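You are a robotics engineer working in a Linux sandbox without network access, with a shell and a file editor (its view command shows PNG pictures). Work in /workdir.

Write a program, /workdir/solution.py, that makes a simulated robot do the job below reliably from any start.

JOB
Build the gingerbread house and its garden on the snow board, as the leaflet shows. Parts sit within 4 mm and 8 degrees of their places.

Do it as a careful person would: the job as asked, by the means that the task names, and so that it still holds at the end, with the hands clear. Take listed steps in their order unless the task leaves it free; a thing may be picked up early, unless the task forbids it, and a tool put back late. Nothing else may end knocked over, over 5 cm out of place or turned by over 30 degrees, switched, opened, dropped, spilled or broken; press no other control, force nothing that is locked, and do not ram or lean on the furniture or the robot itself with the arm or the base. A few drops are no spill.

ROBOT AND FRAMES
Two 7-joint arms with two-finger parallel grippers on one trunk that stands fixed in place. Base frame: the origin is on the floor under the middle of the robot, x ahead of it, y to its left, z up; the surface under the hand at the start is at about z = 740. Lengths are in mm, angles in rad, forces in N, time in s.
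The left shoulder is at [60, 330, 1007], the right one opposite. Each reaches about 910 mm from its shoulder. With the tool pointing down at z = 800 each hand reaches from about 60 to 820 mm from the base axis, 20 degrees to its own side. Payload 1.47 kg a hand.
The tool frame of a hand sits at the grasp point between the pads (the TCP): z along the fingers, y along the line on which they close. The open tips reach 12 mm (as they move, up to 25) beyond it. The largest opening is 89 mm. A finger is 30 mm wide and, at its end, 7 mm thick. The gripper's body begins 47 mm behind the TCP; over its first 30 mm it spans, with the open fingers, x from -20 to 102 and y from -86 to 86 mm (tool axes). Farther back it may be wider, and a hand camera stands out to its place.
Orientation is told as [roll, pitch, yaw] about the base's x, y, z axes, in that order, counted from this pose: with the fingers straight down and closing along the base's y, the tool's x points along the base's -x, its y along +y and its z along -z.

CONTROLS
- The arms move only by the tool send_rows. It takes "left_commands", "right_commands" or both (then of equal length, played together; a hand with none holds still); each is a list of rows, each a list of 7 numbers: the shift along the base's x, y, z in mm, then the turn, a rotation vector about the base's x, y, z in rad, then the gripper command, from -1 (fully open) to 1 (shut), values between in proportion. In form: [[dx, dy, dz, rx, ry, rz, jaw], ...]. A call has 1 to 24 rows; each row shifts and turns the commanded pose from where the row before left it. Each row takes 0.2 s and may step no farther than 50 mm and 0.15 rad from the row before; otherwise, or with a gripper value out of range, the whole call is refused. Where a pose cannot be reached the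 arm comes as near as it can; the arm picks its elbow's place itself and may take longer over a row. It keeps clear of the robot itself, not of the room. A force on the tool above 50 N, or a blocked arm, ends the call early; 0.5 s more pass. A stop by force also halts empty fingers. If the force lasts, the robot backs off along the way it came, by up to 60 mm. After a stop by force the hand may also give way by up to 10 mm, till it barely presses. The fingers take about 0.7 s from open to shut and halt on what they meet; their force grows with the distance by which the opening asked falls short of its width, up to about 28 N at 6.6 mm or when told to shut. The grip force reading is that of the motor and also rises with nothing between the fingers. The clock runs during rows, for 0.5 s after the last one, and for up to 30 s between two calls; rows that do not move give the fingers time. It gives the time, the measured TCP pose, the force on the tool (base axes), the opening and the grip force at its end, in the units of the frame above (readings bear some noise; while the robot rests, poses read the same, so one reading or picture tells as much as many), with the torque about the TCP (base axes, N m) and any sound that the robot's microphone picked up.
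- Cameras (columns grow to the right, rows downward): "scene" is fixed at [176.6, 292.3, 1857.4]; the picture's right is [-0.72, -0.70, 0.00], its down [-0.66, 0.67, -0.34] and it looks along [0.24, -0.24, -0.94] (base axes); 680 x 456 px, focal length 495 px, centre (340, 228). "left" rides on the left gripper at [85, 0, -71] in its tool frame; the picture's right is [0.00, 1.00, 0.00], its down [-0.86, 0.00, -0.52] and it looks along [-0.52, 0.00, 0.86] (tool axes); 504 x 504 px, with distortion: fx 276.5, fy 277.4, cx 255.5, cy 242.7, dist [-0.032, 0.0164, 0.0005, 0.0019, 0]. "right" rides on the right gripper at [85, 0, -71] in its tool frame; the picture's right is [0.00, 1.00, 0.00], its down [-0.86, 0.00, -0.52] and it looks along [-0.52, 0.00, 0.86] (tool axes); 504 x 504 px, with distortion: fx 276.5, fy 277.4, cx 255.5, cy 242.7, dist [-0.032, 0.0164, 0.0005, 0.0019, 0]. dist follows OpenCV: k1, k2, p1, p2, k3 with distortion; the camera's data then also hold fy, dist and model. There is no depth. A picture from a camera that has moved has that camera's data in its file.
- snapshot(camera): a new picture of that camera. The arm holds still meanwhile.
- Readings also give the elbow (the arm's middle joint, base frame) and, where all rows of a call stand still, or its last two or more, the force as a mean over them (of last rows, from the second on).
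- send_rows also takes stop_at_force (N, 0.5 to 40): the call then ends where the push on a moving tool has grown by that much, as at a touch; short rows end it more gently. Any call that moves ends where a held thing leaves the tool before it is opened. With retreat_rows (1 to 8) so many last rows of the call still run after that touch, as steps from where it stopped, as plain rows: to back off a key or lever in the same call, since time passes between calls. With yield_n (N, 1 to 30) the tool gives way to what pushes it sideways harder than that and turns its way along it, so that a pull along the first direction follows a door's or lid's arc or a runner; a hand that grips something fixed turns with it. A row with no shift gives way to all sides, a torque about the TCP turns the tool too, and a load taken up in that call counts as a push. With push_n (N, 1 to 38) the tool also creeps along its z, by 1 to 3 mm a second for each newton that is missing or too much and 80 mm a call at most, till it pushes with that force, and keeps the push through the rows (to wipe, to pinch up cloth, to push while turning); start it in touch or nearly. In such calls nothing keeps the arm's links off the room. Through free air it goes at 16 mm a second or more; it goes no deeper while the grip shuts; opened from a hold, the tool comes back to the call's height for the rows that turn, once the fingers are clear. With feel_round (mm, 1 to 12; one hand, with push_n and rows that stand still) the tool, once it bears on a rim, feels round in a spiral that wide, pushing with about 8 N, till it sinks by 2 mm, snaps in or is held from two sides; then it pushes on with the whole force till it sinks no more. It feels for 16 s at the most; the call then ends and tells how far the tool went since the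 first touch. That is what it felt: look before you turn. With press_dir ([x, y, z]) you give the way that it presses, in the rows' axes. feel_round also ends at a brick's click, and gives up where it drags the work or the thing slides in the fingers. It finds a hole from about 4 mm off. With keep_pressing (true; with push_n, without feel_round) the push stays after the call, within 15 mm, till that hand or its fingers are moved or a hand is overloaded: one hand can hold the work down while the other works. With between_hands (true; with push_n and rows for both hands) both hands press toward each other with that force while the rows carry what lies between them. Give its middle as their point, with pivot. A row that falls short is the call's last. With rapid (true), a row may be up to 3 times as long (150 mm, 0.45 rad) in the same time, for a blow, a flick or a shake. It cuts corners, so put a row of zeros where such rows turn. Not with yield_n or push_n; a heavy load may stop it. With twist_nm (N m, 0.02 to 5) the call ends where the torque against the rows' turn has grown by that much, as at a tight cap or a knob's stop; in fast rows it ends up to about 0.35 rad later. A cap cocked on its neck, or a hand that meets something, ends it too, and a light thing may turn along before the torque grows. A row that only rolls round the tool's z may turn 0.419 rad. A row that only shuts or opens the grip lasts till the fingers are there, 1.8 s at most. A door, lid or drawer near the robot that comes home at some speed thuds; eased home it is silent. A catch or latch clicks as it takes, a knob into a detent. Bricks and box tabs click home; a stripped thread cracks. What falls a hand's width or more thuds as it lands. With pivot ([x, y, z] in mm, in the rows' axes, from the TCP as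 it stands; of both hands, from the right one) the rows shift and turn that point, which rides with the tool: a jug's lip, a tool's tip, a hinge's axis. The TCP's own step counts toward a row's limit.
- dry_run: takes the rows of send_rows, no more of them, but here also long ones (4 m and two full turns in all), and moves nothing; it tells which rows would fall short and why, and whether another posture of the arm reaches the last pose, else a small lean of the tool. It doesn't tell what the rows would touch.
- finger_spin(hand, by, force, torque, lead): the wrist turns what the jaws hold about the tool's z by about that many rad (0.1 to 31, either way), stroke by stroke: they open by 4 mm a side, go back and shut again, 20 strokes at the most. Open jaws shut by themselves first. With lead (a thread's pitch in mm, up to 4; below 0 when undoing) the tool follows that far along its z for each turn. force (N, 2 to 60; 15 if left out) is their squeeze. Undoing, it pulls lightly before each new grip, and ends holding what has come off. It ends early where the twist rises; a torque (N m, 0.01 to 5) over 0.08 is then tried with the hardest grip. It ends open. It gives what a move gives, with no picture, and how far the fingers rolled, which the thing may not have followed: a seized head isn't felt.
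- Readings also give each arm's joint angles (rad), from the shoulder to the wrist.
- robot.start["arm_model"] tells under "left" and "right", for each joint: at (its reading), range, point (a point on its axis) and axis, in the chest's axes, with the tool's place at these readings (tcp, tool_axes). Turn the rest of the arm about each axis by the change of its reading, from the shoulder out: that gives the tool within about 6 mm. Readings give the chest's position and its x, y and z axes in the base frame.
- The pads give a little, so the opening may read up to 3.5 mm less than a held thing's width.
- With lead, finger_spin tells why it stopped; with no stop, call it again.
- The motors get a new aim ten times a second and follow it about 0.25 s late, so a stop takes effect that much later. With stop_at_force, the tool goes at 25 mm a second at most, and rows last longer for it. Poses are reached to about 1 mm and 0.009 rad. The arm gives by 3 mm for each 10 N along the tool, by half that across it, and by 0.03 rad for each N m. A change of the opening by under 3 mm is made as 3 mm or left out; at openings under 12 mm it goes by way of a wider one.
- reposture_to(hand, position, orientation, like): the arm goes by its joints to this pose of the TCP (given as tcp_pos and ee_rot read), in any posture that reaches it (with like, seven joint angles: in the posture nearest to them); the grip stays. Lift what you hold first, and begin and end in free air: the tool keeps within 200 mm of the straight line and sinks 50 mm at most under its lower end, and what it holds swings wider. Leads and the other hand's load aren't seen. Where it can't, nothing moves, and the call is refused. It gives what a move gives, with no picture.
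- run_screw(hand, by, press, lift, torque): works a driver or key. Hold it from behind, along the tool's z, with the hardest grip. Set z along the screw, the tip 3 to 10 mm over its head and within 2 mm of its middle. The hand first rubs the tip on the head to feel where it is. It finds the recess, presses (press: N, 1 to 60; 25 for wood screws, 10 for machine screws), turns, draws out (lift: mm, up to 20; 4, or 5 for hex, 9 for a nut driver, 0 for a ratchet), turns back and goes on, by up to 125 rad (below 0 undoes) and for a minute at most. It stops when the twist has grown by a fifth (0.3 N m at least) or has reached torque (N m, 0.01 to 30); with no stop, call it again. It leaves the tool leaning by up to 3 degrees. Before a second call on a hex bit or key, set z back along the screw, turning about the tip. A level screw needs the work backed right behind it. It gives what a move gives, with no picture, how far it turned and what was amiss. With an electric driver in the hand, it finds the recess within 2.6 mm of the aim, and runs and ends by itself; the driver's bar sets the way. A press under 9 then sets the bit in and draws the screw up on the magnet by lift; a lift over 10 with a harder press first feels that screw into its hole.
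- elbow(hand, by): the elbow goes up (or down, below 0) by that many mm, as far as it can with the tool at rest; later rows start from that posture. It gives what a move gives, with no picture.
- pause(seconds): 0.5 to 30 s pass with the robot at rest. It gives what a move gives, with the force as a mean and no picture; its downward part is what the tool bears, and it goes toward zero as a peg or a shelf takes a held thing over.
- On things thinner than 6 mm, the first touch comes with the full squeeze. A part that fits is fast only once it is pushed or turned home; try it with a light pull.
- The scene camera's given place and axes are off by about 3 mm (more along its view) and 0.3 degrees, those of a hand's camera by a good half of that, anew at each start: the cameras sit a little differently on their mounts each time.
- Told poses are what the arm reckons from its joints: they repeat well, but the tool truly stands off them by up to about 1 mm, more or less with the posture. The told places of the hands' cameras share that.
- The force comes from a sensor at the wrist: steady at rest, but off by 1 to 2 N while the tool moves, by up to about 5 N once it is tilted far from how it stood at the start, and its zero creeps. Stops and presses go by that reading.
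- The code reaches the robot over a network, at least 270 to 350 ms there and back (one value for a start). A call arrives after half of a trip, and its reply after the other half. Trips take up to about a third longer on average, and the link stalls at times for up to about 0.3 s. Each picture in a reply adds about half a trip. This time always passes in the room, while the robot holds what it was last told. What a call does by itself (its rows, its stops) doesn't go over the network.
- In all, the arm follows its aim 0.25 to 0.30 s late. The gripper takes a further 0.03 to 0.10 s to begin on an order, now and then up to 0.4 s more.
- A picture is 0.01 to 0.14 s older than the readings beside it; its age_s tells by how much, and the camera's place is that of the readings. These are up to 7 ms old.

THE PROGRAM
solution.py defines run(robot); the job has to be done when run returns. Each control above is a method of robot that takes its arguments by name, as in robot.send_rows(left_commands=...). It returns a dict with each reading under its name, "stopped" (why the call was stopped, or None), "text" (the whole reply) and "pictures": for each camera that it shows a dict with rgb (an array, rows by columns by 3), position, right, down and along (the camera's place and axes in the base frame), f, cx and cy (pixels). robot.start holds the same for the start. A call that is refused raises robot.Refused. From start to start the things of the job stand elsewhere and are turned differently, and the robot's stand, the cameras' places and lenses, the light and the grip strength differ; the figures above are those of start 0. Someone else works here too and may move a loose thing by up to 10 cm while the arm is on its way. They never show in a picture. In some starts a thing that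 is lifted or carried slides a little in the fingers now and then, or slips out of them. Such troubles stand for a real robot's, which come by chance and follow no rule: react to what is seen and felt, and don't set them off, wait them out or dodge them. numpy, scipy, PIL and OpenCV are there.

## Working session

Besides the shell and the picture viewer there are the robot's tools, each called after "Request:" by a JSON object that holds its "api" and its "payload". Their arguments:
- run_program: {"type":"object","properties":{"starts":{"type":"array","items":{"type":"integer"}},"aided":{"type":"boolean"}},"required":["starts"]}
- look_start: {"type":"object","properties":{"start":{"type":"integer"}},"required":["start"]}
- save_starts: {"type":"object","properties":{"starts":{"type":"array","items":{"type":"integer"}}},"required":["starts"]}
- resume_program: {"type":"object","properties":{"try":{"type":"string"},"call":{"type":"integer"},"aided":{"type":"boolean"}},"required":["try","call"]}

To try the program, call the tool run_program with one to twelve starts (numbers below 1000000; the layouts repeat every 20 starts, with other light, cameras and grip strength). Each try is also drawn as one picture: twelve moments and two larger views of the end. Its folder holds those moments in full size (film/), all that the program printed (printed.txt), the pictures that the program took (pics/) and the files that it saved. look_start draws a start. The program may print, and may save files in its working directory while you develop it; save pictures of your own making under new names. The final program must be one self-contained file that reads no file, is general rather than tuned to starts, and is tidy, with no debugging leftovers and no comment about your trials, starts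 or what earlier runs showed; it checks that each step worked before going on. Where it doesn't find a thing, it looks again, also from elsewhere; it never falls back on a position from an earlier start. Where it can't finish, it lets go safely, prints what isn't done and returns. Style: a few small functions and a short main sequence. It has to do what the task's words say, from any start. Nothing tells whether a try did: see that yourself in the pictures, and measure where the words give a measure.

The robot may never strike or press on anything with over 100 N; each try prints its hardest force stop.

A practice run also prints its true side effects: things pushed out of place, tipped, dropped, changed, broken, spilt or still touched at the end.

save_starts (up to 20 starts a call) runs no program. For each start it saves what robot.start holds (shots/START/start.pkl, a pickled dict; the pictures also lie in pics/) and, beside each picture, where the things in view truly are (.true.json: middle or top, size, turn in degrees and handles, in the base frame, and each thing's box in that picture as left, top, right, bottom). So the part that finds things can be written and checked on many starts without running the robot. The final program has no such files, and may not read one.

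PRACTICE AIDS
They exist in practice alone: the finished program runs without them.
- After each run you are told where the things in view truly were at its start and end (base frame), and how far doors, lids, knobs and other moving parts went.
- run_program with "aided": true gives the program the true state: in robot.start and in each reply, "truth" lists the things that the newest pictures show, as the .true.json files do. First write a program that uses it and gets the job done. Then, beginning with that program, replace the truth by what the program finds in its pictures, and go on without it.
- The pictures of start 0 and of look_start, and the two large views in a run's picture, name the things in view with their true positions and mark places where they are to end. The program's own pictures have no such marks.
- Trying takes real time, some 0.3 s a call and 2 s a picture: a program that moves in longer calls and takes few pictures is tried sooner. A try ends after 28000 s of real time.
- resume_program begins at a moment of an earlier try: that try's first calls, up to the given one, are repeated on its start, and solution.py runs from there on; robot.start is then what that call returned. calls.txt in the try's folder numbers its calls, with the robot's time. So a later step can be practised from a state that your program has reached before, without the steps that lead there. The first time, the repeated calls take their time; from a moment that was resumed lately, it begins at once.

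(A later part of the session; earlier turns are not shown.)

View /workdir/tmp/a.png

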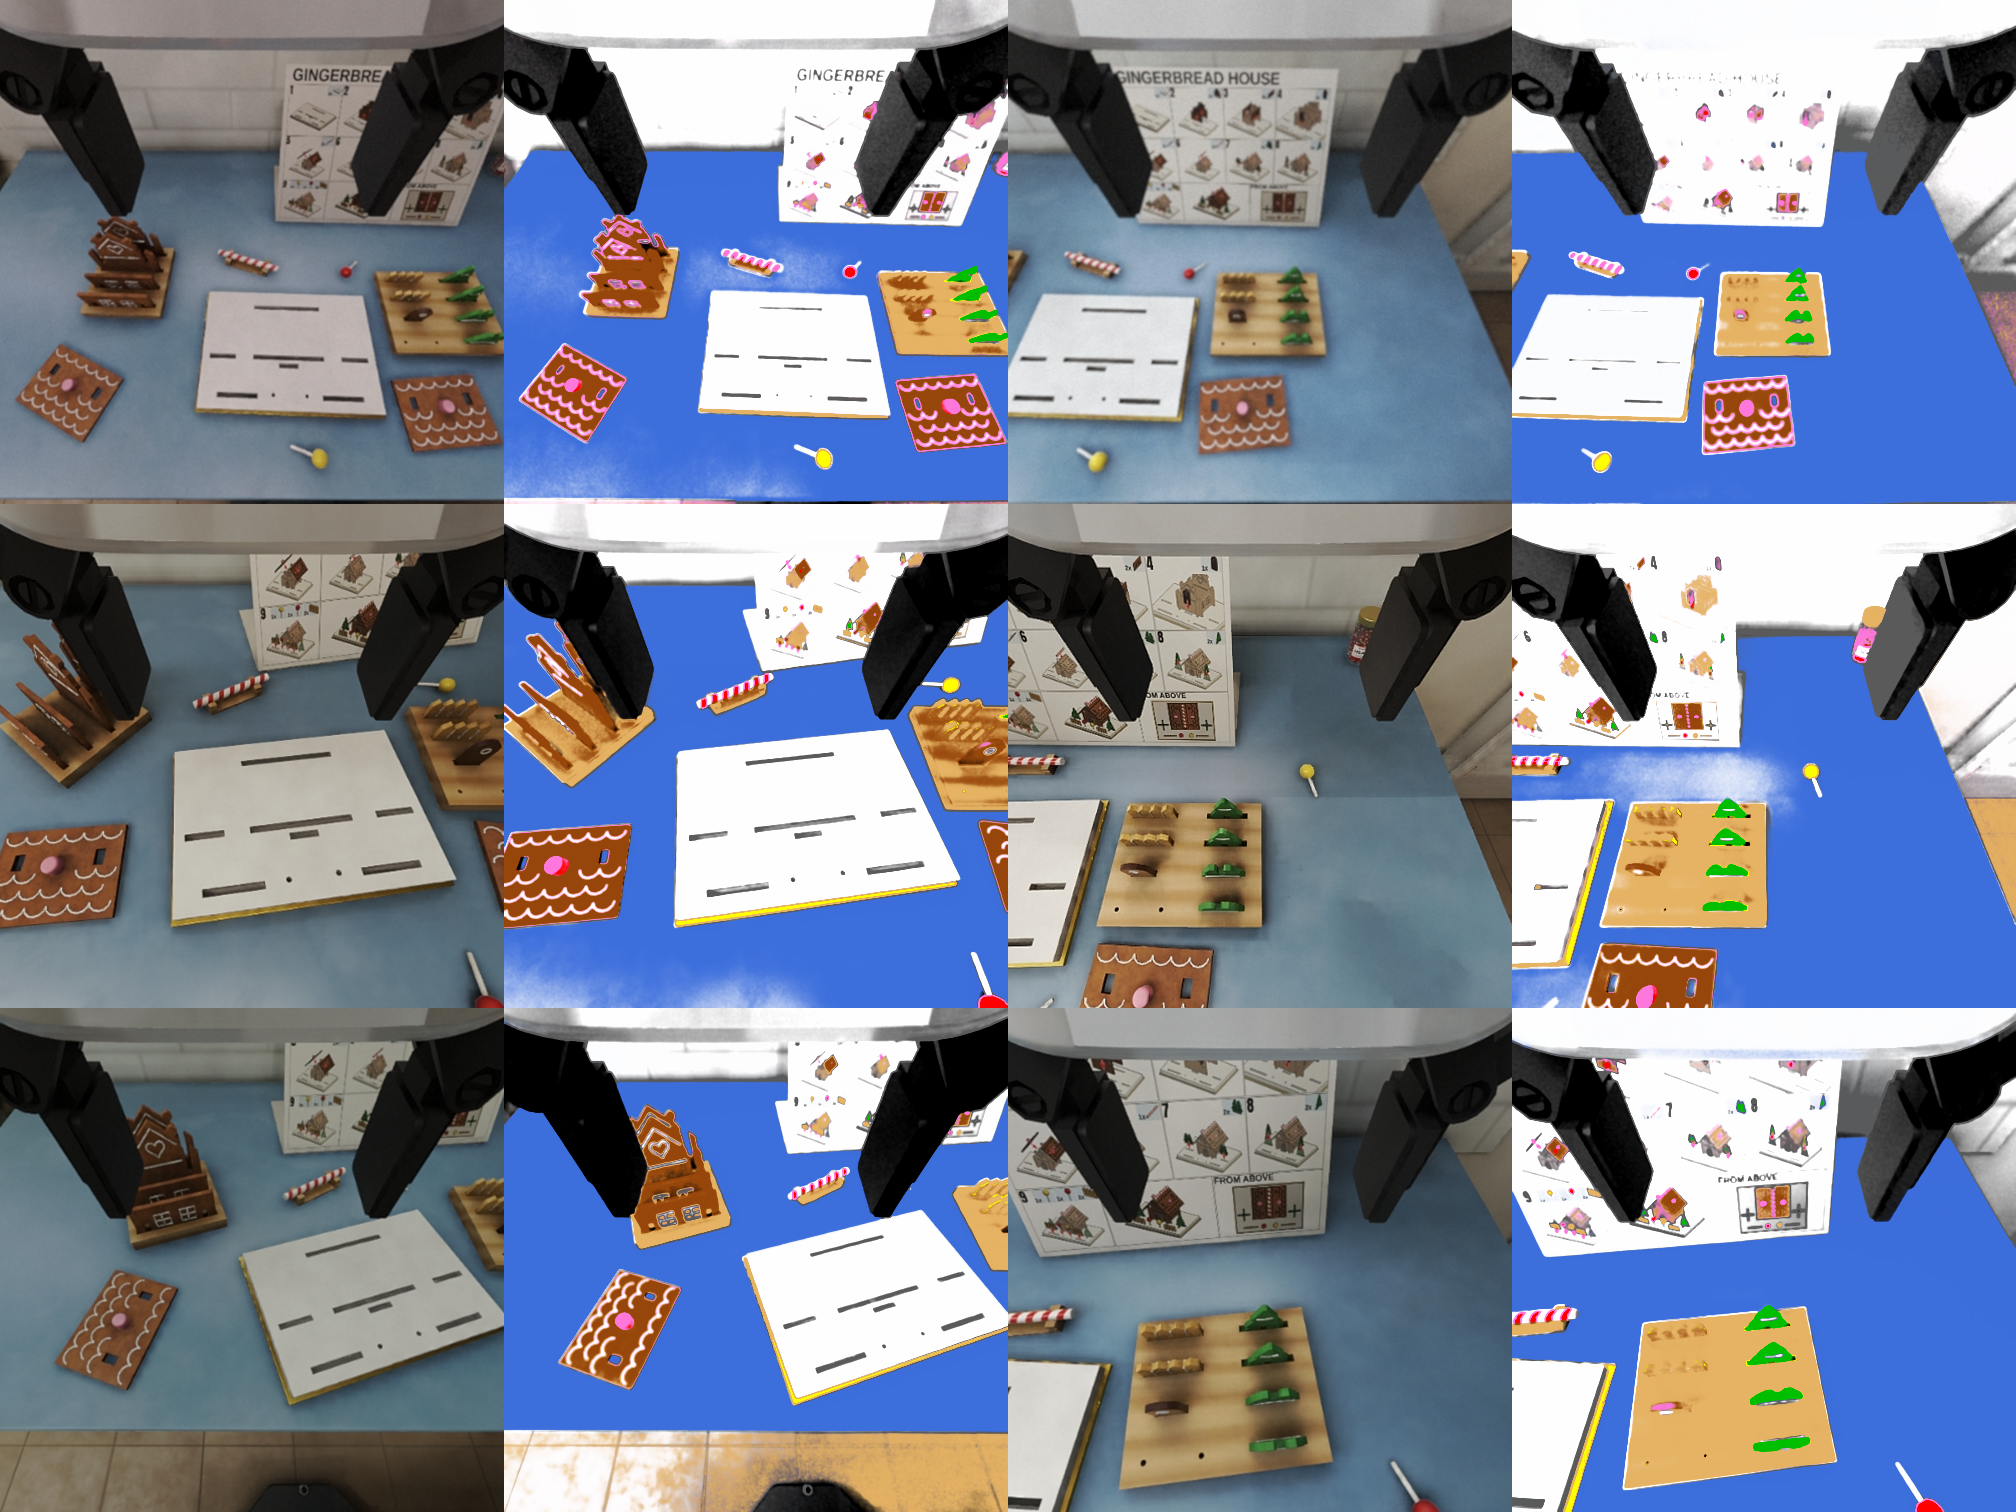

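```bash
cd /workdir && ls && wc -l src/*.py && cat make.py dev.py
```

```text
base.py
dev.py
geo.py
kin.py
m1.py
m2.py
m3.py
make.py
pics
runs
sheet.py
shots
solution.py
src
start0
survey.py
t1.py
t2.py
t3.py
t4.py
t5.py
t6.py
t7.py
tmp
  161 src/a_geometry.py
  181 src/b_vision.py
  144 src/c_arm.py
   90 src/d_things.py
  241 src/e_job.py
   45 src/f_dev.py
  862 total
import glob,re,sys
s=''.join(open(f).read() for f in sorted(glob.glob('/workdir/src/*.py')))
if 'final' in sys.argv:
    s=re.sub(r'\n*# DEV-BEGIN.*?# DEV-END\n','\n',s,flags=re.S)
    s=''.join(l for l in s.splitlines(True) if '# DEV' not in l)
open('/workdir/solution.py','w').write(s); compile(s,'solution.py','exec'); print(s.count('\n'),'lines')
import glob,json,os,pickle,sys,time
os.environ['NOLOG']='1'
import numpy as np, cv2
exec(compile(''.join(open(f).read() for f in sorted(glob.glob('/workdir/src/*.py'))),'/workdir/solution.py','exec'))
from geo import load,save
def tile(ims,cols,out='/workdir/tmp/a.png'):
    ims=list(ims)
    while len(ims)%cols: ims.append(ims[0]*0)
    save(out,np.vstack([np.hstack(ims[i:i+cols]) for i in range(0,len(ims),cols)]))
class Fake:
    def __init__(s,n): s.start=pickle.load(open(f'/workdir/shots/{n%20}/start.pkl','rb'))
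def layout(n):
    th={}
    for c in ['scene','left','right']:
        for t in json.load(open(f'/workdir/shots/{n%20}/pics/000_{c}.true.json'))['things']: th[(t['name'],tuple(t['centre']))]=t
    by={}
    for (k,c),t in sorted(th.items()): by.setdefault(k,[]).append(t)
    return by
def true_scene(n,scene):
    L=layout(n); b=L['snow board'][0]; scene.board.local=at(*b['centre'][:2],760,yaw=b['yaw'])
    def rack(name,names,local):
        ts=[t for k in names for t in L.get(k,[])]
        t=ts[0]; c=np.mean([t['centre'] for t in ts],0); return at(*c[:2],758,yaw=t['yaw'])@at(*(-np.array(local)))
    scene.things[1].local=rack('w',['gable wall'],(0,38)); scene.things[2].local=rack('g',['chocolate door panel'],(-55,-20))
    for p,t in zip([p for p in scene.parts if p.name=='roof panel'],L['roof panel']): p.local=at(*t['centre'][:2],740,yaw=t['yaw'])
    for p in scene.parts:
        if 'lolli' in p.name:
            t=L[p.name][0]; p.local=at(*t['centre'][:2],751,yaw=t['yaw']-90)@at(x=16,pitch=78)
        if p.name=='candy stick': p.local=at(b['centre'][0]+175,b['centre'][1]+70,758,yaw=71+n*40)
    scene.things[-1].local=at(b['centre'][0]+290,b['centre'][1]-200,740,yaw=-90)
    for t in scene.things: t.found=True
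PAL=dict(blue=(60,110,220),white=(255,255,255),ginger=(150,70,10),wood=(230,180,100),green=(0,190,0),red=(255,0,0),yellow=(255,255,0),pink=(255,120,220))
def classes(v):
    im=sum(v.maps[k][...,None]*np.array(c) for k,c in PAL.items())+(v.maps['neutral']-v.maps['white'])[...,None]*90
    return im.clip(0,255).astype(np.uint8)[::-1,::-1]
```

```bash
cd /workdir && cat src/a_geometry.py src/b_vision.py
```

```text
"""Builds the gingerbread house and its garden on the snow board, in the leaflet's order.

Poses are 4x4 matrices in the base frame (mm).  Every thing has a small solid model.  It is
first found by its colours and then measured by fitting its outline to a hand camera's picture.
"""
import cv2
import numpy as np
from scipy.spatial.transform import Rotation

# ---------------------------------------------------------------- poses

inv = np.linalg.inv
DOWN = np.diag([-1.0, 1.0, -1.0, 1.0])


def at(x=0.0, y=0.0, z=0.0, roll=0.0, pitch=0.0, yaw=0.0):
    """A pose from a place and three angles in degrees."""
    pose = np.eye(4)
    pose[:3, :3] = Rotation.from_euler("xyz", [roll, pitch, yaw], degrees=True).as_matrix()
    pose[:3, 3] = x, y, z
    return pose


def from_vector(v):
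    """A pose from a shift and a rotation vector."""
    pose = np.eye(4)
    pose[:3, :3], pose[:3, 3] = cv2.Rodrigues(np.array(v[3:], float))[0], v[:3]
    return pose


def between(a, b):
    """The shift and the rotation vector, in base axes, that lead from pose a to pose b."""
    turn = Rotation.from_matrix(b[:3, :3] @ a[:3, :3].T).as_rotvec()
    return np.r_[b[:3, 3] - a[:3, 3], turn]


def apart(a, b):
    """How far two poses differ, in mm and in degrees."""
    v = between(a, b)
    return np.linalg.norm(v[:3]), np.degrees(np.linalg.norm(v[3:]))


def carry(pose, points):
    return np.asarray(points, float) @ pose[:3, :3].T + pose[:3, 3]


def lifted(pose, height):
    return at(z=height) @ pose


def heading(pose):
    return np.degrees(np.arctan2(pose[1, 0], pose[0, 0]))


def level(pose, z):
    """The same place and heading, standing upright at height z."""
    return at(*pose[:2, 3], z, yaw=heading(pose))


# ---------------------------------------------------------------- solid models

class Solid:
    """A union of prisms of one colour: its faces, points along its edges and points all over it."""

    def __init__(self, colour, *prisms, spacing=2.0):
        self.colour, self.faces, edges = colour, [], []
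        for rings, low, high, frame in prisms:
            caps = [[carry(frame, np.c_[r, np.full(len(r), h)]) for r in rings] for h in (low, high)]
            self.faces += caps if high > low else caps[:1]
            for a, b in zip(*caps):
                a2, b2 = np.roll(a, -1, 0), np.roll(b, -1, 0)
                edges += zip(a, a2)
                if high > low:
                    edges += [*zip(b, b2), *zip(a, b)]
                    self.faces += [[np.array(quad)] for quad in zip(a, a2, b2, b)]
        points, tangents = [], []
        for a, b in edges:
            length = np.linalg.norm(b - a)
            count = max(1, int(length / spacing))
            points += [a + (b - a) * (i + 0.5) / count for i in range(count)]
            tangents += [(b - a) / length] * count
        self.points, self.tangents = np.array(points), np.array(tangents)
        self.middle = (self.points.min(0) + self.points.max(0)) / 2
        shrink = np.random.default_rng(0).uniform(0, 0.8, (len(points), 1)) ** 0.5
        self.inside = self.middle + (self.points - self.middle) * shrink


def rectangle(width, depth, x=0.0, y=0.0):
    return np.array([[-1, -1], [1, -1], [1, 1], [-1, 1]]) * [width / 2, depth / 2] + [x, y]


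def circle(radius, x=0.0, y=0.0, sides=16):
    angles = np.arange(sides) * 2 * np.pi / sides
    return np.c_[np.cos(angles), np.sin(angles)] * radius + [x, y]


def slab(rings, low, high, frame=at()):
    return rings, low, high, frame


def box(x0, y0, z0, x1, y1, z1):
    return slab([rectangle(x1 - x0, y1 - y0, (x0 + x1) / 2, (y0 + y1) / 2)], z0, z1)


def plate(colour, half):
    """A standing biscuit from the right half of its outline: x along it, y through it, z up."""
    half = np.array(half, float)
    other = half[::-1][half[::-1, 0] > 0] * [-1, 1]
    return Solid(colour, slab([np.r_[half, other]], -3, 3, at(roll=90)))


def ball(colour, radius=11.0):
    heights = np.sin(np.radians(np.arange(7.5, 90, 15))) * radius
    return Solid(colour, *(slab([circle(np.sqrt(radius ** 2 - h ** 2))], -h, h) for h in heights), spacing=4)


TABLE_Z, BOARD_Z, RACK_Z = 740.0, 760.0, 758.0

GABLE = plate("ginger", [(58, 0), (60, 2), (60, 74.5), (49.3, 85), (47, 82), (47, 41), (39, 41), (39, 82),
                         (36.5, 85), (36.5, 98), (31, 103.5), (35, 109), (35.5, 115), (30, 120.5),
                         (25, 120), (19.5, 115), (0, 134.5)])
WALL = plate("ginger", [(38.7, 0), (41.2, 2.5), (41.2, 30), (48.8, 30), (48.8, 2.5), (51.3, 0), (62, 0), (62, 60)])
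DOOR = plate("chocolate", [(14, 0), (16, 2), (16, 44), (14.8, 50.1), (11.3, 55.3), (6.1, 58.8), (0, 60)])
LOWER_TREE = plate("green", [(21.8, 0), (21.8, 13), (28.8, 13), (18, 32), (22.5, 32), (12, 55), (6.3, 55),
                             (3.8, 52.5), (3.8, 33.5)])
UPPER_TREE = plate("green", [(3.8, 21), (3.8, 3), (6.3, 0), (28.8, 0), (18.5, 19), (22.5, 19), (12.5, 39.5),
                             (15.5, 39.5), (0, 68)])
FENCE = plate("wood", [(30, 0), (32, 2), (32, 36), (24, 44), (16, 36), (8, 44), (0, 36)])
ROOF = Solid("ginger", slab([rectangle(140, 100), *(rectangle(11, 17.5, x, 13.5) for x in (-45, 45))], 0, 6))
KNOB = Solid("pink", slab([circle(8.5)], 6, 23))
CANE = Solid("striped", slab([circle(6)], -65, 65, at(pitch=90)))
STICK = Solid("white", slab([circle(2.2, sides=8)], -44, -12))
SLOTS = [(121.2, 0, -22), (121.2, 0, 68), (33.2, 0, -35), (45.2, -113, -22), (45.2, 113, -22),
         (65.2, -85, -82), (65.2, 85, -82)]
BOARD = Solid("snow", slab([rectangle(296, 200, 0, -2), *(rectangle(w, 7.6, x, y) for w, x, y in SLOTS),
                            circle(2.8, -27, -80, 8), circle(2.8, 27, -80, 8)], 0, 0))
GARDEN_RACK = Solid("wood", box(-100, -80, -18, 100, 80, 0), spacing=4)
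WALL_RACK = Solid("baked", box(-75, -76, -18, 75, 76, 0), spacing=4)
LEAFLET = Solid("white", slab([rectangle(420, 297, 0, 148.5)], 0, 0, at(roll=62)), spacing=4)
PAD = np.array([(15.7, -22), (15.7, 11), (14.4, 12.3), (-14.4, 12.3), (-15.7, 11), (-15.7, -22)])
OPEN_PADS = Solid("black", *(slab([PAD], y, y + 6.8, at(roll=90)) for y in (-52, 45.2)), spacing=1)


def fingertip(width):
    """How far the fingers reach beyond the tool point at this opening."""
    return np.sqrt(55 ** 2 - (width / 2 - 8.9) ** 2) - 29.7


def hand_boxes(width):
    """The hand in tool axes as boxes (low corner, high corner): pads, links, body, camera and wrist."""
    y, z = width / 2, fingertip(width)
    finger = np.array([(-15.7, y, z - 35, 15.7, y + 7, z), (-9, y, z - 45, 9, y + 12.5, z - 7),
                       (-15, y, -50, 15, y + 22, z - 40), (-13, y, -75, 13, y + 49, z - 60)])
    mirrored = finger[:, [0, 4, 2, 3, 1, 5]] * [1, -1, 1, 1, -1, 1]
    body = [(-24, -50, -60, 24, 50, -46), (-37, -50, -150, 37, 50, -58), (-60, -20, -115, -37, 20, -80),
            (72, -24, -97, 110, 24, -62), (-55, -55, -300, 55, 55, -150)]
    return np.array([row for pair in zip(finger, mirrored) for row in pair] + body)


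def hand_solid(width, first=0):
    return Solid("black", *(box(*corners) for corners in hand_boxes(width)[first:-2]), spacing=500)

# ---------------------------------------------------------------- pictures

HUES = {"blue": (-0.17, 0.09), "neutral": (0.02, -0.03), "ginger": (0.47, -0.47), "wood": (0.22, -0.47),
        "green": (-0.45, -0.7), "red": (0.9, -0.12), "yellow": (0.1, -0.92), "pink": (0.3, 0.05)}


def ramp(value, low, high):
    return np.clip((value - low) / (high - low), 0, 1)


def colour_maps(rgb):
    """For each material, how much each pixel looks like it (0 to 1)."""
    smooth = cv2.GaussianBlur(rgb, (0, 0), 0.7) + 6
    red, blue = (np.log(smooth[..., i] / smooth[..., 1]) for i in (0, 2))
    gaps = np.array([np.hypot(red - r, blue - b) for r, b in HUES.values()])
    odds = np.exp((gaps.min(0) - gaps) / 0.035)
    value, pale = smooth.max(2), smooth.min(2)
    maps = dict(zip(HUES, odds / odds.sum(0) * ramp(value, 25, 45)))
    maps["white"] = maps["neutral"] * ramp(value, 85, 125)
    maps["black"] = ramp(value, 85, 50) * ramp(np.abs(red - blue), 0.35, 0.2)
    maps["snow"] = maps["white"] * ramp(pale / cv2.dilate(pale, np.ones((11, 11))), 0.65, 0.87)
    maps["striped"] = maps["white"] + maps["red"] + maps["pink"]
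    maps["chocolate"] = ramp(red, 0.12, 0.22) * ramp(value, 135, 105) * ramp(red + blue, -0.2, -0.08)
    maps["baked"] = maps["ginger"] + maps["wood"]
    return {name: m.astype(np.float32) for name, m in maps.items()}


def sample(image, uv):
    """The image's values at pixel places; 0 outside of it."""
    flat = np.asarray(uv, np.float32).reshape(len(uv), -1, 2)
    values = cv2.remap(image, flat[..., 0], flat[..., 1], cv2.INTER_LINEAR)
    return values.reshape(np.shape(uv)[:-1] + image.shape[2:])


class View:
    """A picture without distortion, with its camera's pose and its colour maps."""

    def __init__(self, picture, mount=at()):
        f = picture["f"]
        self.lens = np.array([[f, 0, picture["cx"]], [0, picture.get("fy", f), picture["cy"]], [0, 0, 1]])
        rgb = np.asarray(picture["rgb"], np.float32)
        grid = cv2.initUndistortRectifyMap(self.lens, np.array(picture.get("dist", [0.0] * 5), float), None,
                                           self.lens, rgb.shape[1::-1], cv2.CV_32FC1)
        self.rgb = cv2.remap(rgb, *grid, cv2.INTER_CUBIC, borderMode=cv2.BORDER_REPLICATE).clip(0, 255)
        self.maps = colour_maps(self.rgb)
        axes = np.array([picture["right"], picture["down"], picture["along"]]).T
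        self.pose = from_vector(np.r_[picture["position"], Rotation.from_matrix(axes).as_rotvec()]) @ mount

    def project(self, points):
        seen = carry(inv(self.pose), points) @ self.lens.T
        return seen[..., :2] / np.maximum(seen[..., 2:], 1.0)

    def cover(self, bodies, scale=1):
        """A mask of the pixels that the (solid, pose) pairs fill."""
        mask = np.zeros(np.array(self.rgb.shape[:2]) * scale, np.uint8)
        for solid, pose in bodies:
            to_camera = inv(self.pose) @ pose
            for face in solid.faces:
                rings = [carry(to_camera, ring) @ self.lens.T for ring in face]
                if rings[0][:, 2].min() > 5:
                    corners = [((r[:, :2] / r[:, 2:] + 0.5) * scale - 0.5) * 16 for r in rings]
                    cv2.fillPoly(mask, [c.round().astype(np.int32) for c in corners], 1, shift=4)
        return mask.astype(np.float32)

    def hidden_by(self, bodies):
        return cv2.dilate(self.cover(bodies), np.ones((7, 7)))


def outline(view, solid, pose, hidden, floor):
    """The model's edge points on its visible outline, their pixels and outward normals."""
    world = carry(pose, solid.points)
    uv = view.project(world)
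    along = view.project(world + 0.5 * solid.tangents @ pose[:3, :3].T) - uv
    length = np.linalg.norm(along, axis=1, keepdims=True) + 1e-9
    normals = along[:, ::-1] * [1, -1] / length
    filled = view.cover([(solid, pose)], 3)
    side = [sample(filled, (uv + s * normals) * 3 + 1) for s in (-0.9, 0.9)]
    keep = (uv > 8).all(1) & (uv < np.array(view.rgb.shape[1::-1]) - 9).all(1) & (world[:, 2] > floor)
    keep &= (np.abs(side[0] - side[1]) > 0.8) & (length[:, 0] > 0.05) & (sample(hidden, uv) == 0)
    return solid.points[keep], uv[keep], (normals * np.sign(side[0] - side[1])[:, None])[keep]


def edge_offsets(view, colour, uv, normals, reach):
    """How far along each normal the colour ends, and whether it clearly does."""
    steps = np.arange(-reach - 3, reach + 3.1, 0.5)
    line = uv[:, None] + normals[:, None] * steps[:, None]
    kernel = np.array([[1, 1, 1, 1, 1, 0, 0, 0, -1, -1, -1, -1, -1]], np.float32) / 5
    drop = cv2.filter2D(sample(view.maps[colour], line), -1, kernel)[:, 6:-6]
    best = np.argmax(drop - 0.25 * np.abs(steps[6:-6]) / reach, axis=1)
    offsets, span = steps[6:-6][best], np.arange(-2.5, 2.6, 0.5)
    clear = drop[np.arange(len(uv)), best] > 0.4
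    for _ in range(2):
        rgb = sample(view.rgb, uv[:, None] + normals[:, None] * (offsets[:, None] + span)[..., None])
        contrast = rgb[:, 0] - rgb[:, -1]
        share = ((rgb - rgb[:, -1:]) * contrast[:, None]).sum(2) / ((contrast ** 2).sum(1)[:, None] + 1)
        offsets = offsets + np.clip((share[:, 1:-1].sum(1) + 0.5) * 0.5 - 2.5, -1, 1)
    return offsets, clear & (np.linalg.norm(contrast, axis=1) > 12)


def fit(view, solids, pose, slack, hidden, frame=None, reach=10, floor=0.0):
    """Fits the solids' outline to a picture.

    slack holds how far the pose may be off along (mm) and about (degrees) the axes of frame.
    Gives the pose, and the share of the outline that the picture confirms.
    """
    frame = pose if frame is None else frame
    local = inv(frame) @ pose
    slack = np.r_[slack[:3], np.radians(slack[3:]), 0.3] + 1e-9
    state = np.zeros(7)  # the shift, the turn, and how much blur widens the outline

    def posed(change=0.0):
        return frame @ from_vector(state[:6] + change) @ local

    for span in (reach, reach, max(3, reach // 2), 3, 2):
        rows, offsets, total = [np.zeros((0, 7))], [[]], 0
        for solid in solids:
            points, uv, normals = outline(view, solid, posed(), hidden, floor)
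            if len(points):
                found, clear = edge_offsets(view, solid.colour, uv, normals, span)
                slopes = [((view.project(carry(posed(d), points)) - uv) * normals).sum(1) / 1e-4
                          for d in np.eye(6) * 1e-4]
                rows.append(np.c_[np.transpose(slopes), np.ones(len(uv))][clear])
                offsets.append(found[clear] - state[6])
                total += len(points)
        rows, offsets, step = np.vstack(rows) * slack, np.concatenate(offsets), np.zeros(7)
        for width in np.geomspace(span, max(0.35, span / 8), 8):
            weights = 0.15 / width ** 2 / (1 + ((offsets - rows @ step) / width) ** 2) ** 2
            step = np.linalg.solve(rows.T * weights @ rows + np.eye(7), rows.T * weights @ offsets - state / slack)
        state += step * slack
    fit.state, fit.total = state, total  # DEV
    return posed(), (np.abs(offsets - rows @ step) < 1).sum() / max(total, 30)


def calibrate(picture, tool):
    """The camera's offset from its told place, from where its picture shows the open pads."""
    view = View(picture)
    hidden = view.hidden_by([(hand_solid(89, first=2), tool)])
    seen, share = fit(view, [OPEN_PADS], tool, [2, 2, 3, 0, 0, 0.2], hidden, view.pose)
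    return inv(view.pose) @ tool @ inv(seen) @ view.pose, share


def turned(points, yaw):
    cos, sin = np.cos(yaw), np.sin(yaw)
    return cos * points[..., 0] - sin * points[..., 1], sin * points[..., 0] + cos * points[..., 1]


def likeness(view, maps, marks, places):
    """How well the picture shows the marks, for each place (x, y, yaw) of a thing."""
    scores = []
    for colour, points in marks.items():
        x, y = turned(points, places[:, 2:])
        world = np.stack(np.broadcast_arrays(places[:, :1] + x, places[:, 1:2] + y, points[:, 2]), -1)
        scores.append(sample(maps[colour], view.project(world)).mean(1))
    return np.prod(np.add(scores, 0.02), 0) ** (1 / len(marks))


def guesses(view, chance, points, random, count=6000):
    """Places (x, y, yaw) that put one of the points on a pixel of its colour."""
    rows, columns = np.nonzero(chance >= min(0.5, chance.max()))
    pixels, points = random.choice(np.c_[columns, rows, np.ones(len(rows))], count), random.choice(points, count)
    rays, yaw = pixels @ inv(view.lens).T @ view.pose[:3, :3].T, random.uniform(-np.pi, np.pi, count)
    spots = view.pose[:3, 3] + rays * ((points[:, 2] - view.pose[2, 3]) / np.minimum(rays[:, 2], -0.01))[:, None]
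    return np.c_[spots[:, :2] - np.transpose(turned(points, yaw)), yaw]


def search(view, hidden, marks, near, radius):
    """The likeliest place of a thing on the floor plan, within a radius, and its score.

    marks holds, by colour, points in the thing's own plan with their heights over the floor.
    """
    random = np.random.default_rng(0)
    maps = {colour: np.where(hidden > 0, np.float32(0.1), view.maps[colour]) for colour in marks}
    size = np.ptp(marks["blue"][:, :2], axis=0).max() / 2
    places = [guesses(view, maps[colour], marks[colour], random) for colour in marks if colour != "blue"]
    places = np.vstack([[[*near, 0]], *(p[np.hypot(*(p[:, :2] - near).T) < radius][:1500] for p in places)])
    for spread in (0.25, 0.15, 0.1, 0.06, 0.03, 0.02, 0.01):
        best = places[np.argsort(-likeness(view, maps, marks, places))[:50]]
        places = np.repeat(best, 12, 0)
        places = np.r_[best, places + random.normal(0, spread, places.shape) * [size, size, 1]]
    return at(*best[0, :2], yaw=np.degrees(best[0, 2])), likeness(view, maps, marks, best[:1])[0]
```

```bash
cd /workdir && cat src/c_arm.py src/d_things.py
```

```text
# ---------------------------------------------------------------- the arms

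TRAVEL_Z = 1040.0
JAW_WIDTHS, JAW_COMMANDS = [0, 7.9, 22, 44.8, 66.8, 88.7], [0.975, 0.8, 0.5, 0, -0.5, -1]


class Failure(Exception):
    """A step did not work."""


class Arm:
    """One arm with its hand and camera: what it reads, where it can reach, and its moves."""

    def __init__(self, robot, side):
        self.robot, self.side, self.sign = robot, side, 1 if side == "left" else -1
        start, model = robot.start, robot.start["arm_model"][side]
        chest, self.tool = at(*start["chest position"]), at(*model["tcp"])
        chest[:3, :3], self.tool[:3, :3] = np.transpose(start["chest axes"]), np.transpose(model["tool_axes"])
        self.tool = chest @ self.tool
        self.points, self.axes = carry(chest, model["point"]), model["axis"] @ chest[:3, :3].T
        self.zero, self.limits = np.array(model["at"]), np.transpose(model["range"])
        self.jaw, self.mount, self.trust = -1.0, at(), 0.0
        self.read(start)
        self.calibrate(start["pictures"][side])

    def read(self, reply):
        self.pose = at(*reply[self.side + "_tcp_pos"], *np.degrees(reply[self.side + "_ee_rot"])) @ DOWN
        self.joints = np.array(reply[self.side + "_joint angles"])
        self.width = reply[self.side + "_gripper_width"]
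        self.reply = reply  # DEV

    def calibrate(self, picture):
        mount, share = calibrate(picture, self.pose)
        if share > self.trust:
            self.mount, self.trust = mount, share

    def look(self):
        picture = self.robot.snapshot(camera=self.side)["pictures"][self.side]
        if self.width > 88:
            self.calibrate(picture)
        view = View(picture, self.mount)
        view.hand = hand_solid(self.width), self.pose
        return view

    def forward(self, joints):
        """The tool's pose at these joint angles, and how it moves with each of them."""
        pose, points, axes = np.eye(4), [], []
        for point, axis, angle in zip(self.points, self.axes, joints - self.zero):
            points.append(carry(pose, point))
            axes.append(pose[:3, :3] @ axis)
            turn = from_vector(np.r_[point, axis * angle])
            turn[:3, 3] -= turn[:3, :3] @ point
            pose = pose @ turn
        pose = pose @ self.tool
        return pose, np.c_[np.cross(axes, pose[:3, 3] - points), axes].T

    def posture(self, tool):
        """Joint angles that reach a pose with the elbow up, and their strain (infinite out of reach)."""
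        x, y = (tool[:3, 3] - self.points[0])[:2]
        joints = np.array([np.arctan2(y, x) * self.axes[0, 2], 0.3, 0, 1.8, 0, 0.9, 0])
        scale, pull = np.array([0.005] * 3 + [1] * 3), np.array([0, 0, 2, 0, 1, 0, 0]) * 1e-3
        joints[6] = between(self.forward(joints)[0], tool)[5] * np.sign(self.forward(joints)[1][5, 6])
        for _ in range(30):
            pose, slopes = self.forward(joints)
            error, slopes = between(pose, tool) * scale, slopes * scale[:, None]
            step = np.linalg.solve(slopes.T @ slopes + np.diag(pull + 2e-3), slopes.T @ error - pull * joints)
            joints += step / max(1, np.abs(step).max() / 0.5)
            if np.abs(step).max() < 0.004:
                break
        joints[6] = (joints[6] + np.pi) % (2 * np.pi) - np.pi
        margins = np.r_[joints - self.limits[0], self.limits[1] - joints, joints[3] - 0.3]
        if np.abs(error).max() > 0.012 or margins.min() < 0:
            return joints, np.inf
        awkward = joints[2] ** 2 + joints[4] ** 2 + joints[0] ** 2 + 5 * np.exp(-abs(joints[5]) / 0.2)
        return joints, np.exp(-margins / 0.15).sum() + 0.1 * awkward

    def ceiling(self, pose):
        """How high the tool can go over this place, turned as it is."""
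        wrist = pose[:3, 3] - 247 * pose[:3, 2] - self.points[0]
        return pose[2, 3] - wrist[2] + np.sqrt(max(0.0, 625 ** 2 - (np.hypot(*wrist[:2]) - 76) ** 2))

    def rows(self, path, step):
        rows = []
        for a, b in zip([self.pose, *path], path):
            change = between(a, b)
            count = int(np.ceil(max(np.linalg.norm(change[:3]) / step, np.linalg.norm(change[3:]) / 0.14, 1)))
            rows += [[*map(float, change / count), self.jaw]] * count
        return rows

    def send(self, rows, **options):
        """Plays rows; tells why they were stopped, if they were."""
        for first in range(0, len(rows), 24):
            reply = self.robot.send_rows(**{self.side + "_commands": rows[first:first + 24]}, **options)
            self.read(reply)
            if reply["stopped"]:
                return reply["stopped"]

    def move(self, *path, step=45):
        stopped = self.send(self.rows(path, step))
        gap, angle = apart(self.pose, path[-1])
        if stopped or gap > 5 or angle > 3:
            raise Failure(stopped or f"the {self.side} arm fell short by {gap:.0f} mm and {angle:.0f} degrees")

    def feel(self, *path, step=5, force=2):
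        """Moves till the hand touches something; tells whether it did."""
        stopped = self.send(self.rows(path, step), stop_at_force=force)
        if stopped and "force" not in stopped:
            raise Failure(stopped)
        return bool(stopped)

    def set_width(self, *widths):
        for width in widths:
            self.jaw = float(np.interp(width, JAW_WIDTHS, JAW_COMMANDS))
            self.send([[0, 0, 0, 0, 0, 0, self.jaw]])

    def route(self, goal, joints):
        """A way up, across and down to a pose, along which the hand turns as the joints allow."""
        path, count = [], int(2 + min(16, np.abs(joints - self.joints).max() / 0.25))
        for s in np.linspace(0, 1, count):
            pose = self.forward(self.joints + s * (joints - self.joints))[0] if 0 < s < 1 else (goal if s else self.pose).copy()
            pose[:3, 3] = self.pose[:3, 3] + s * (goal - self.pose)[:3, 3]
            path.append(lifted(pose, max(0.0, min(TRAVEL_Z, self.ceiling(pose)) - pose[2, 3])))
        return [*path, goal]

    def travel(self, goal):
        joints, strain = self.posture(goal)
        path = self.route(goal, joints)
        legs = [[*map(float, between(a, b)), self.jaw] for a, b in zip([self.pose, *path], path)]
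        verdict = self.robot.dry_run(**{self.side + "_commands": legs})["text"]
        if "fall short" not in verdict:
            return self.move(*path)
        log("   dry run:", verdict, self.joints, joints)  # DEV
        self.move(path[0])
        angles = Rotation.from_matrix((goal @ DOWN)[:3, :3]).as_euler("xyz")
        self.read(self.robot.reposture_to(hand=self.side, position=path[-2][:3, 3].tolist(),
                                          orientation=angles.tolist(), like=joints.tolist()))
        self.move(goal)

    def park(self):
        home = at(300, 520 * self.sign, 1100, yaw=-90 * self.sign) @ DOWN
        if apart(self.pose, home)[0] > 20:
            self.travel(home)


# ---------------------------------------------------------------- the things of the job

class Thing:
    """A thing with its pose relative to its base: the board, a rack, a hand, or None for the table."""

    def __init__(self, name, solids, local, base=None, tints=()):
        self.name, self.solids, self.local, self.base, self.tints = name, solids, local, base, tints
        self.found = False

    @property
    def pose(self):
        return self.local if self.base is None else self.base.pose @ self.local

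    @property
    def middle(self):
        return carry(self.pose, self.solids[0].middle)

    def put(self, pose, base):
        self.base, self.local = base, pose if base is None else inv(base.pose) @ pose


class Part(Thing):
    """A thing to be built in.

    grips are tool poses in the part's frame, width is the opening there, and goals are the part's
    poses on the board that count as built in.  It goes in against its own z, by depth.
    """

    def __init__(self, name, solids, local, base, width, grips, goals, depth, tints=()):
        super().__init__(name, solids, local, base, tints)
        self.width, self.grips, self.goals, self.depth = width, grips, goals, depth


def grip(width, yaw, lean, height, out=0.0, up=0.0):
    """The tool's pose for fingertips at a height on a part, and out from its middle toward the lean."""
    tips = at(yaw=yaw) @ at(x=out * np.sign(lean), z=height, pitch=lean) @ DOWN
    return tips @ at(z=up - fingertip(width))


def face_grips(height):
    return [grip(6, yaw, lean, height) for yaw in (0, 180) for lean in (0, -20, 20)]


def edge_grips(width, out, leans):
    return [grip(width, yaw, lean, 17.5 + 15.7 * np.sin(np.radians(abs(lean))), out)
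            for yaw in (-90, 90) for lean in leans]


def ball_grips():
    """Grips on a lying lollipop's ball with the corner of the pads that is nearest to the table."""
    return [grip(22, yaw, side * lean, 0, up=7) @ at(x=-9.5 * side)
            for yaw, side in ((0, -1), (180, 1)) for lean in (39, 50, 62)]


def both_ways(pose):
    return [pose, pose @ at(yaw=180)]


def parts_in_order(wall_rack, garden_rack):
    """The parts as the leaflet lists them; the board's x points right and its y to the back."""
    def racked(name, solid, rack, x, y, width, grips, goal, depth):
        return Part(name, [solid], at(x, y, -11), rack, width, grips, both_ways(goal), depth)

    def roof(side):
        goal = at(0, 23, 121.5, yaw=90 * side) @ at(roll=45) @ at(y=-49.2)
        return Part("roof panel", [ROOF, KNOB], at(z=TABLE_Z), None, 17,
                    [grip(17, yaw, 0, 8.5) for yaw in (90, -90, 0, 180)], [goal], 11)

    def lollipop(colour, x):
        return Part(colour + " lollipop", [ball(colour), STICK], at(z=751, pitch=78), None, 22, ball_grips(),
                    [at(x, -80, 31, yaw=yaw) for yaw in range(0, 360, 15)], 13)

    return [
        racked("back gable", GABLE, wall_rack, 0, 19, 6, face_grips(104), at(0, 68, -13), 13),
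        racked("front gable", GABLE, wall_rack, 0, 57, 6, face_grips(104), at(0, -22, -13), 13),
        racked("right wall", WALL, wall_rack, 0, -57, 6, face_grips(38), at(43, 23, 0, yaw=90), 72),
        racked("left wall", WALL, wall_rack, 0, -19, 6, face_grips(38), at(-43, 23, 0, yaw=90), 72),
        racked("door", DOOR, garden_rack, -55, -20, 32, edge_grips(32, 7, (40, 28, -25)), at(0, -35, -13), 13),
        roof(-1), roof(1),
        Part("candy stick", [CANE], at(z=758), None, 12, [grip(12, yaw, 0, -3.5) for yaw in (0, 180)],
             both_ways(at(0, 23, 130, yaw=90)), 0, tints=("red",)),
        *(racked("lower tree", LOWER_TREE, garden_rack, 50, y, 6, face_grips(33), at(x, -22, -13), 13)
          for x, y in ((-113, -60), (113, -20))),
        *(racked("upper tree", UPPER_TREE, garden_rack, 50, y, 6, face_grips(46), at(x, -22, 0, yaw=90), 42)
          for x, y in ((-113, 20), (113, 60))),
        *(racked("fence", FENCE, garden_rack, -55, y, 64, edge_grips(64, 0, (35, 0, -15)), at(x, -82, -13), 13)
          for x, y in ((-85, 20), (85, 60))),
        lollipop("red", -27), lollipop("yellow", 27)]
```

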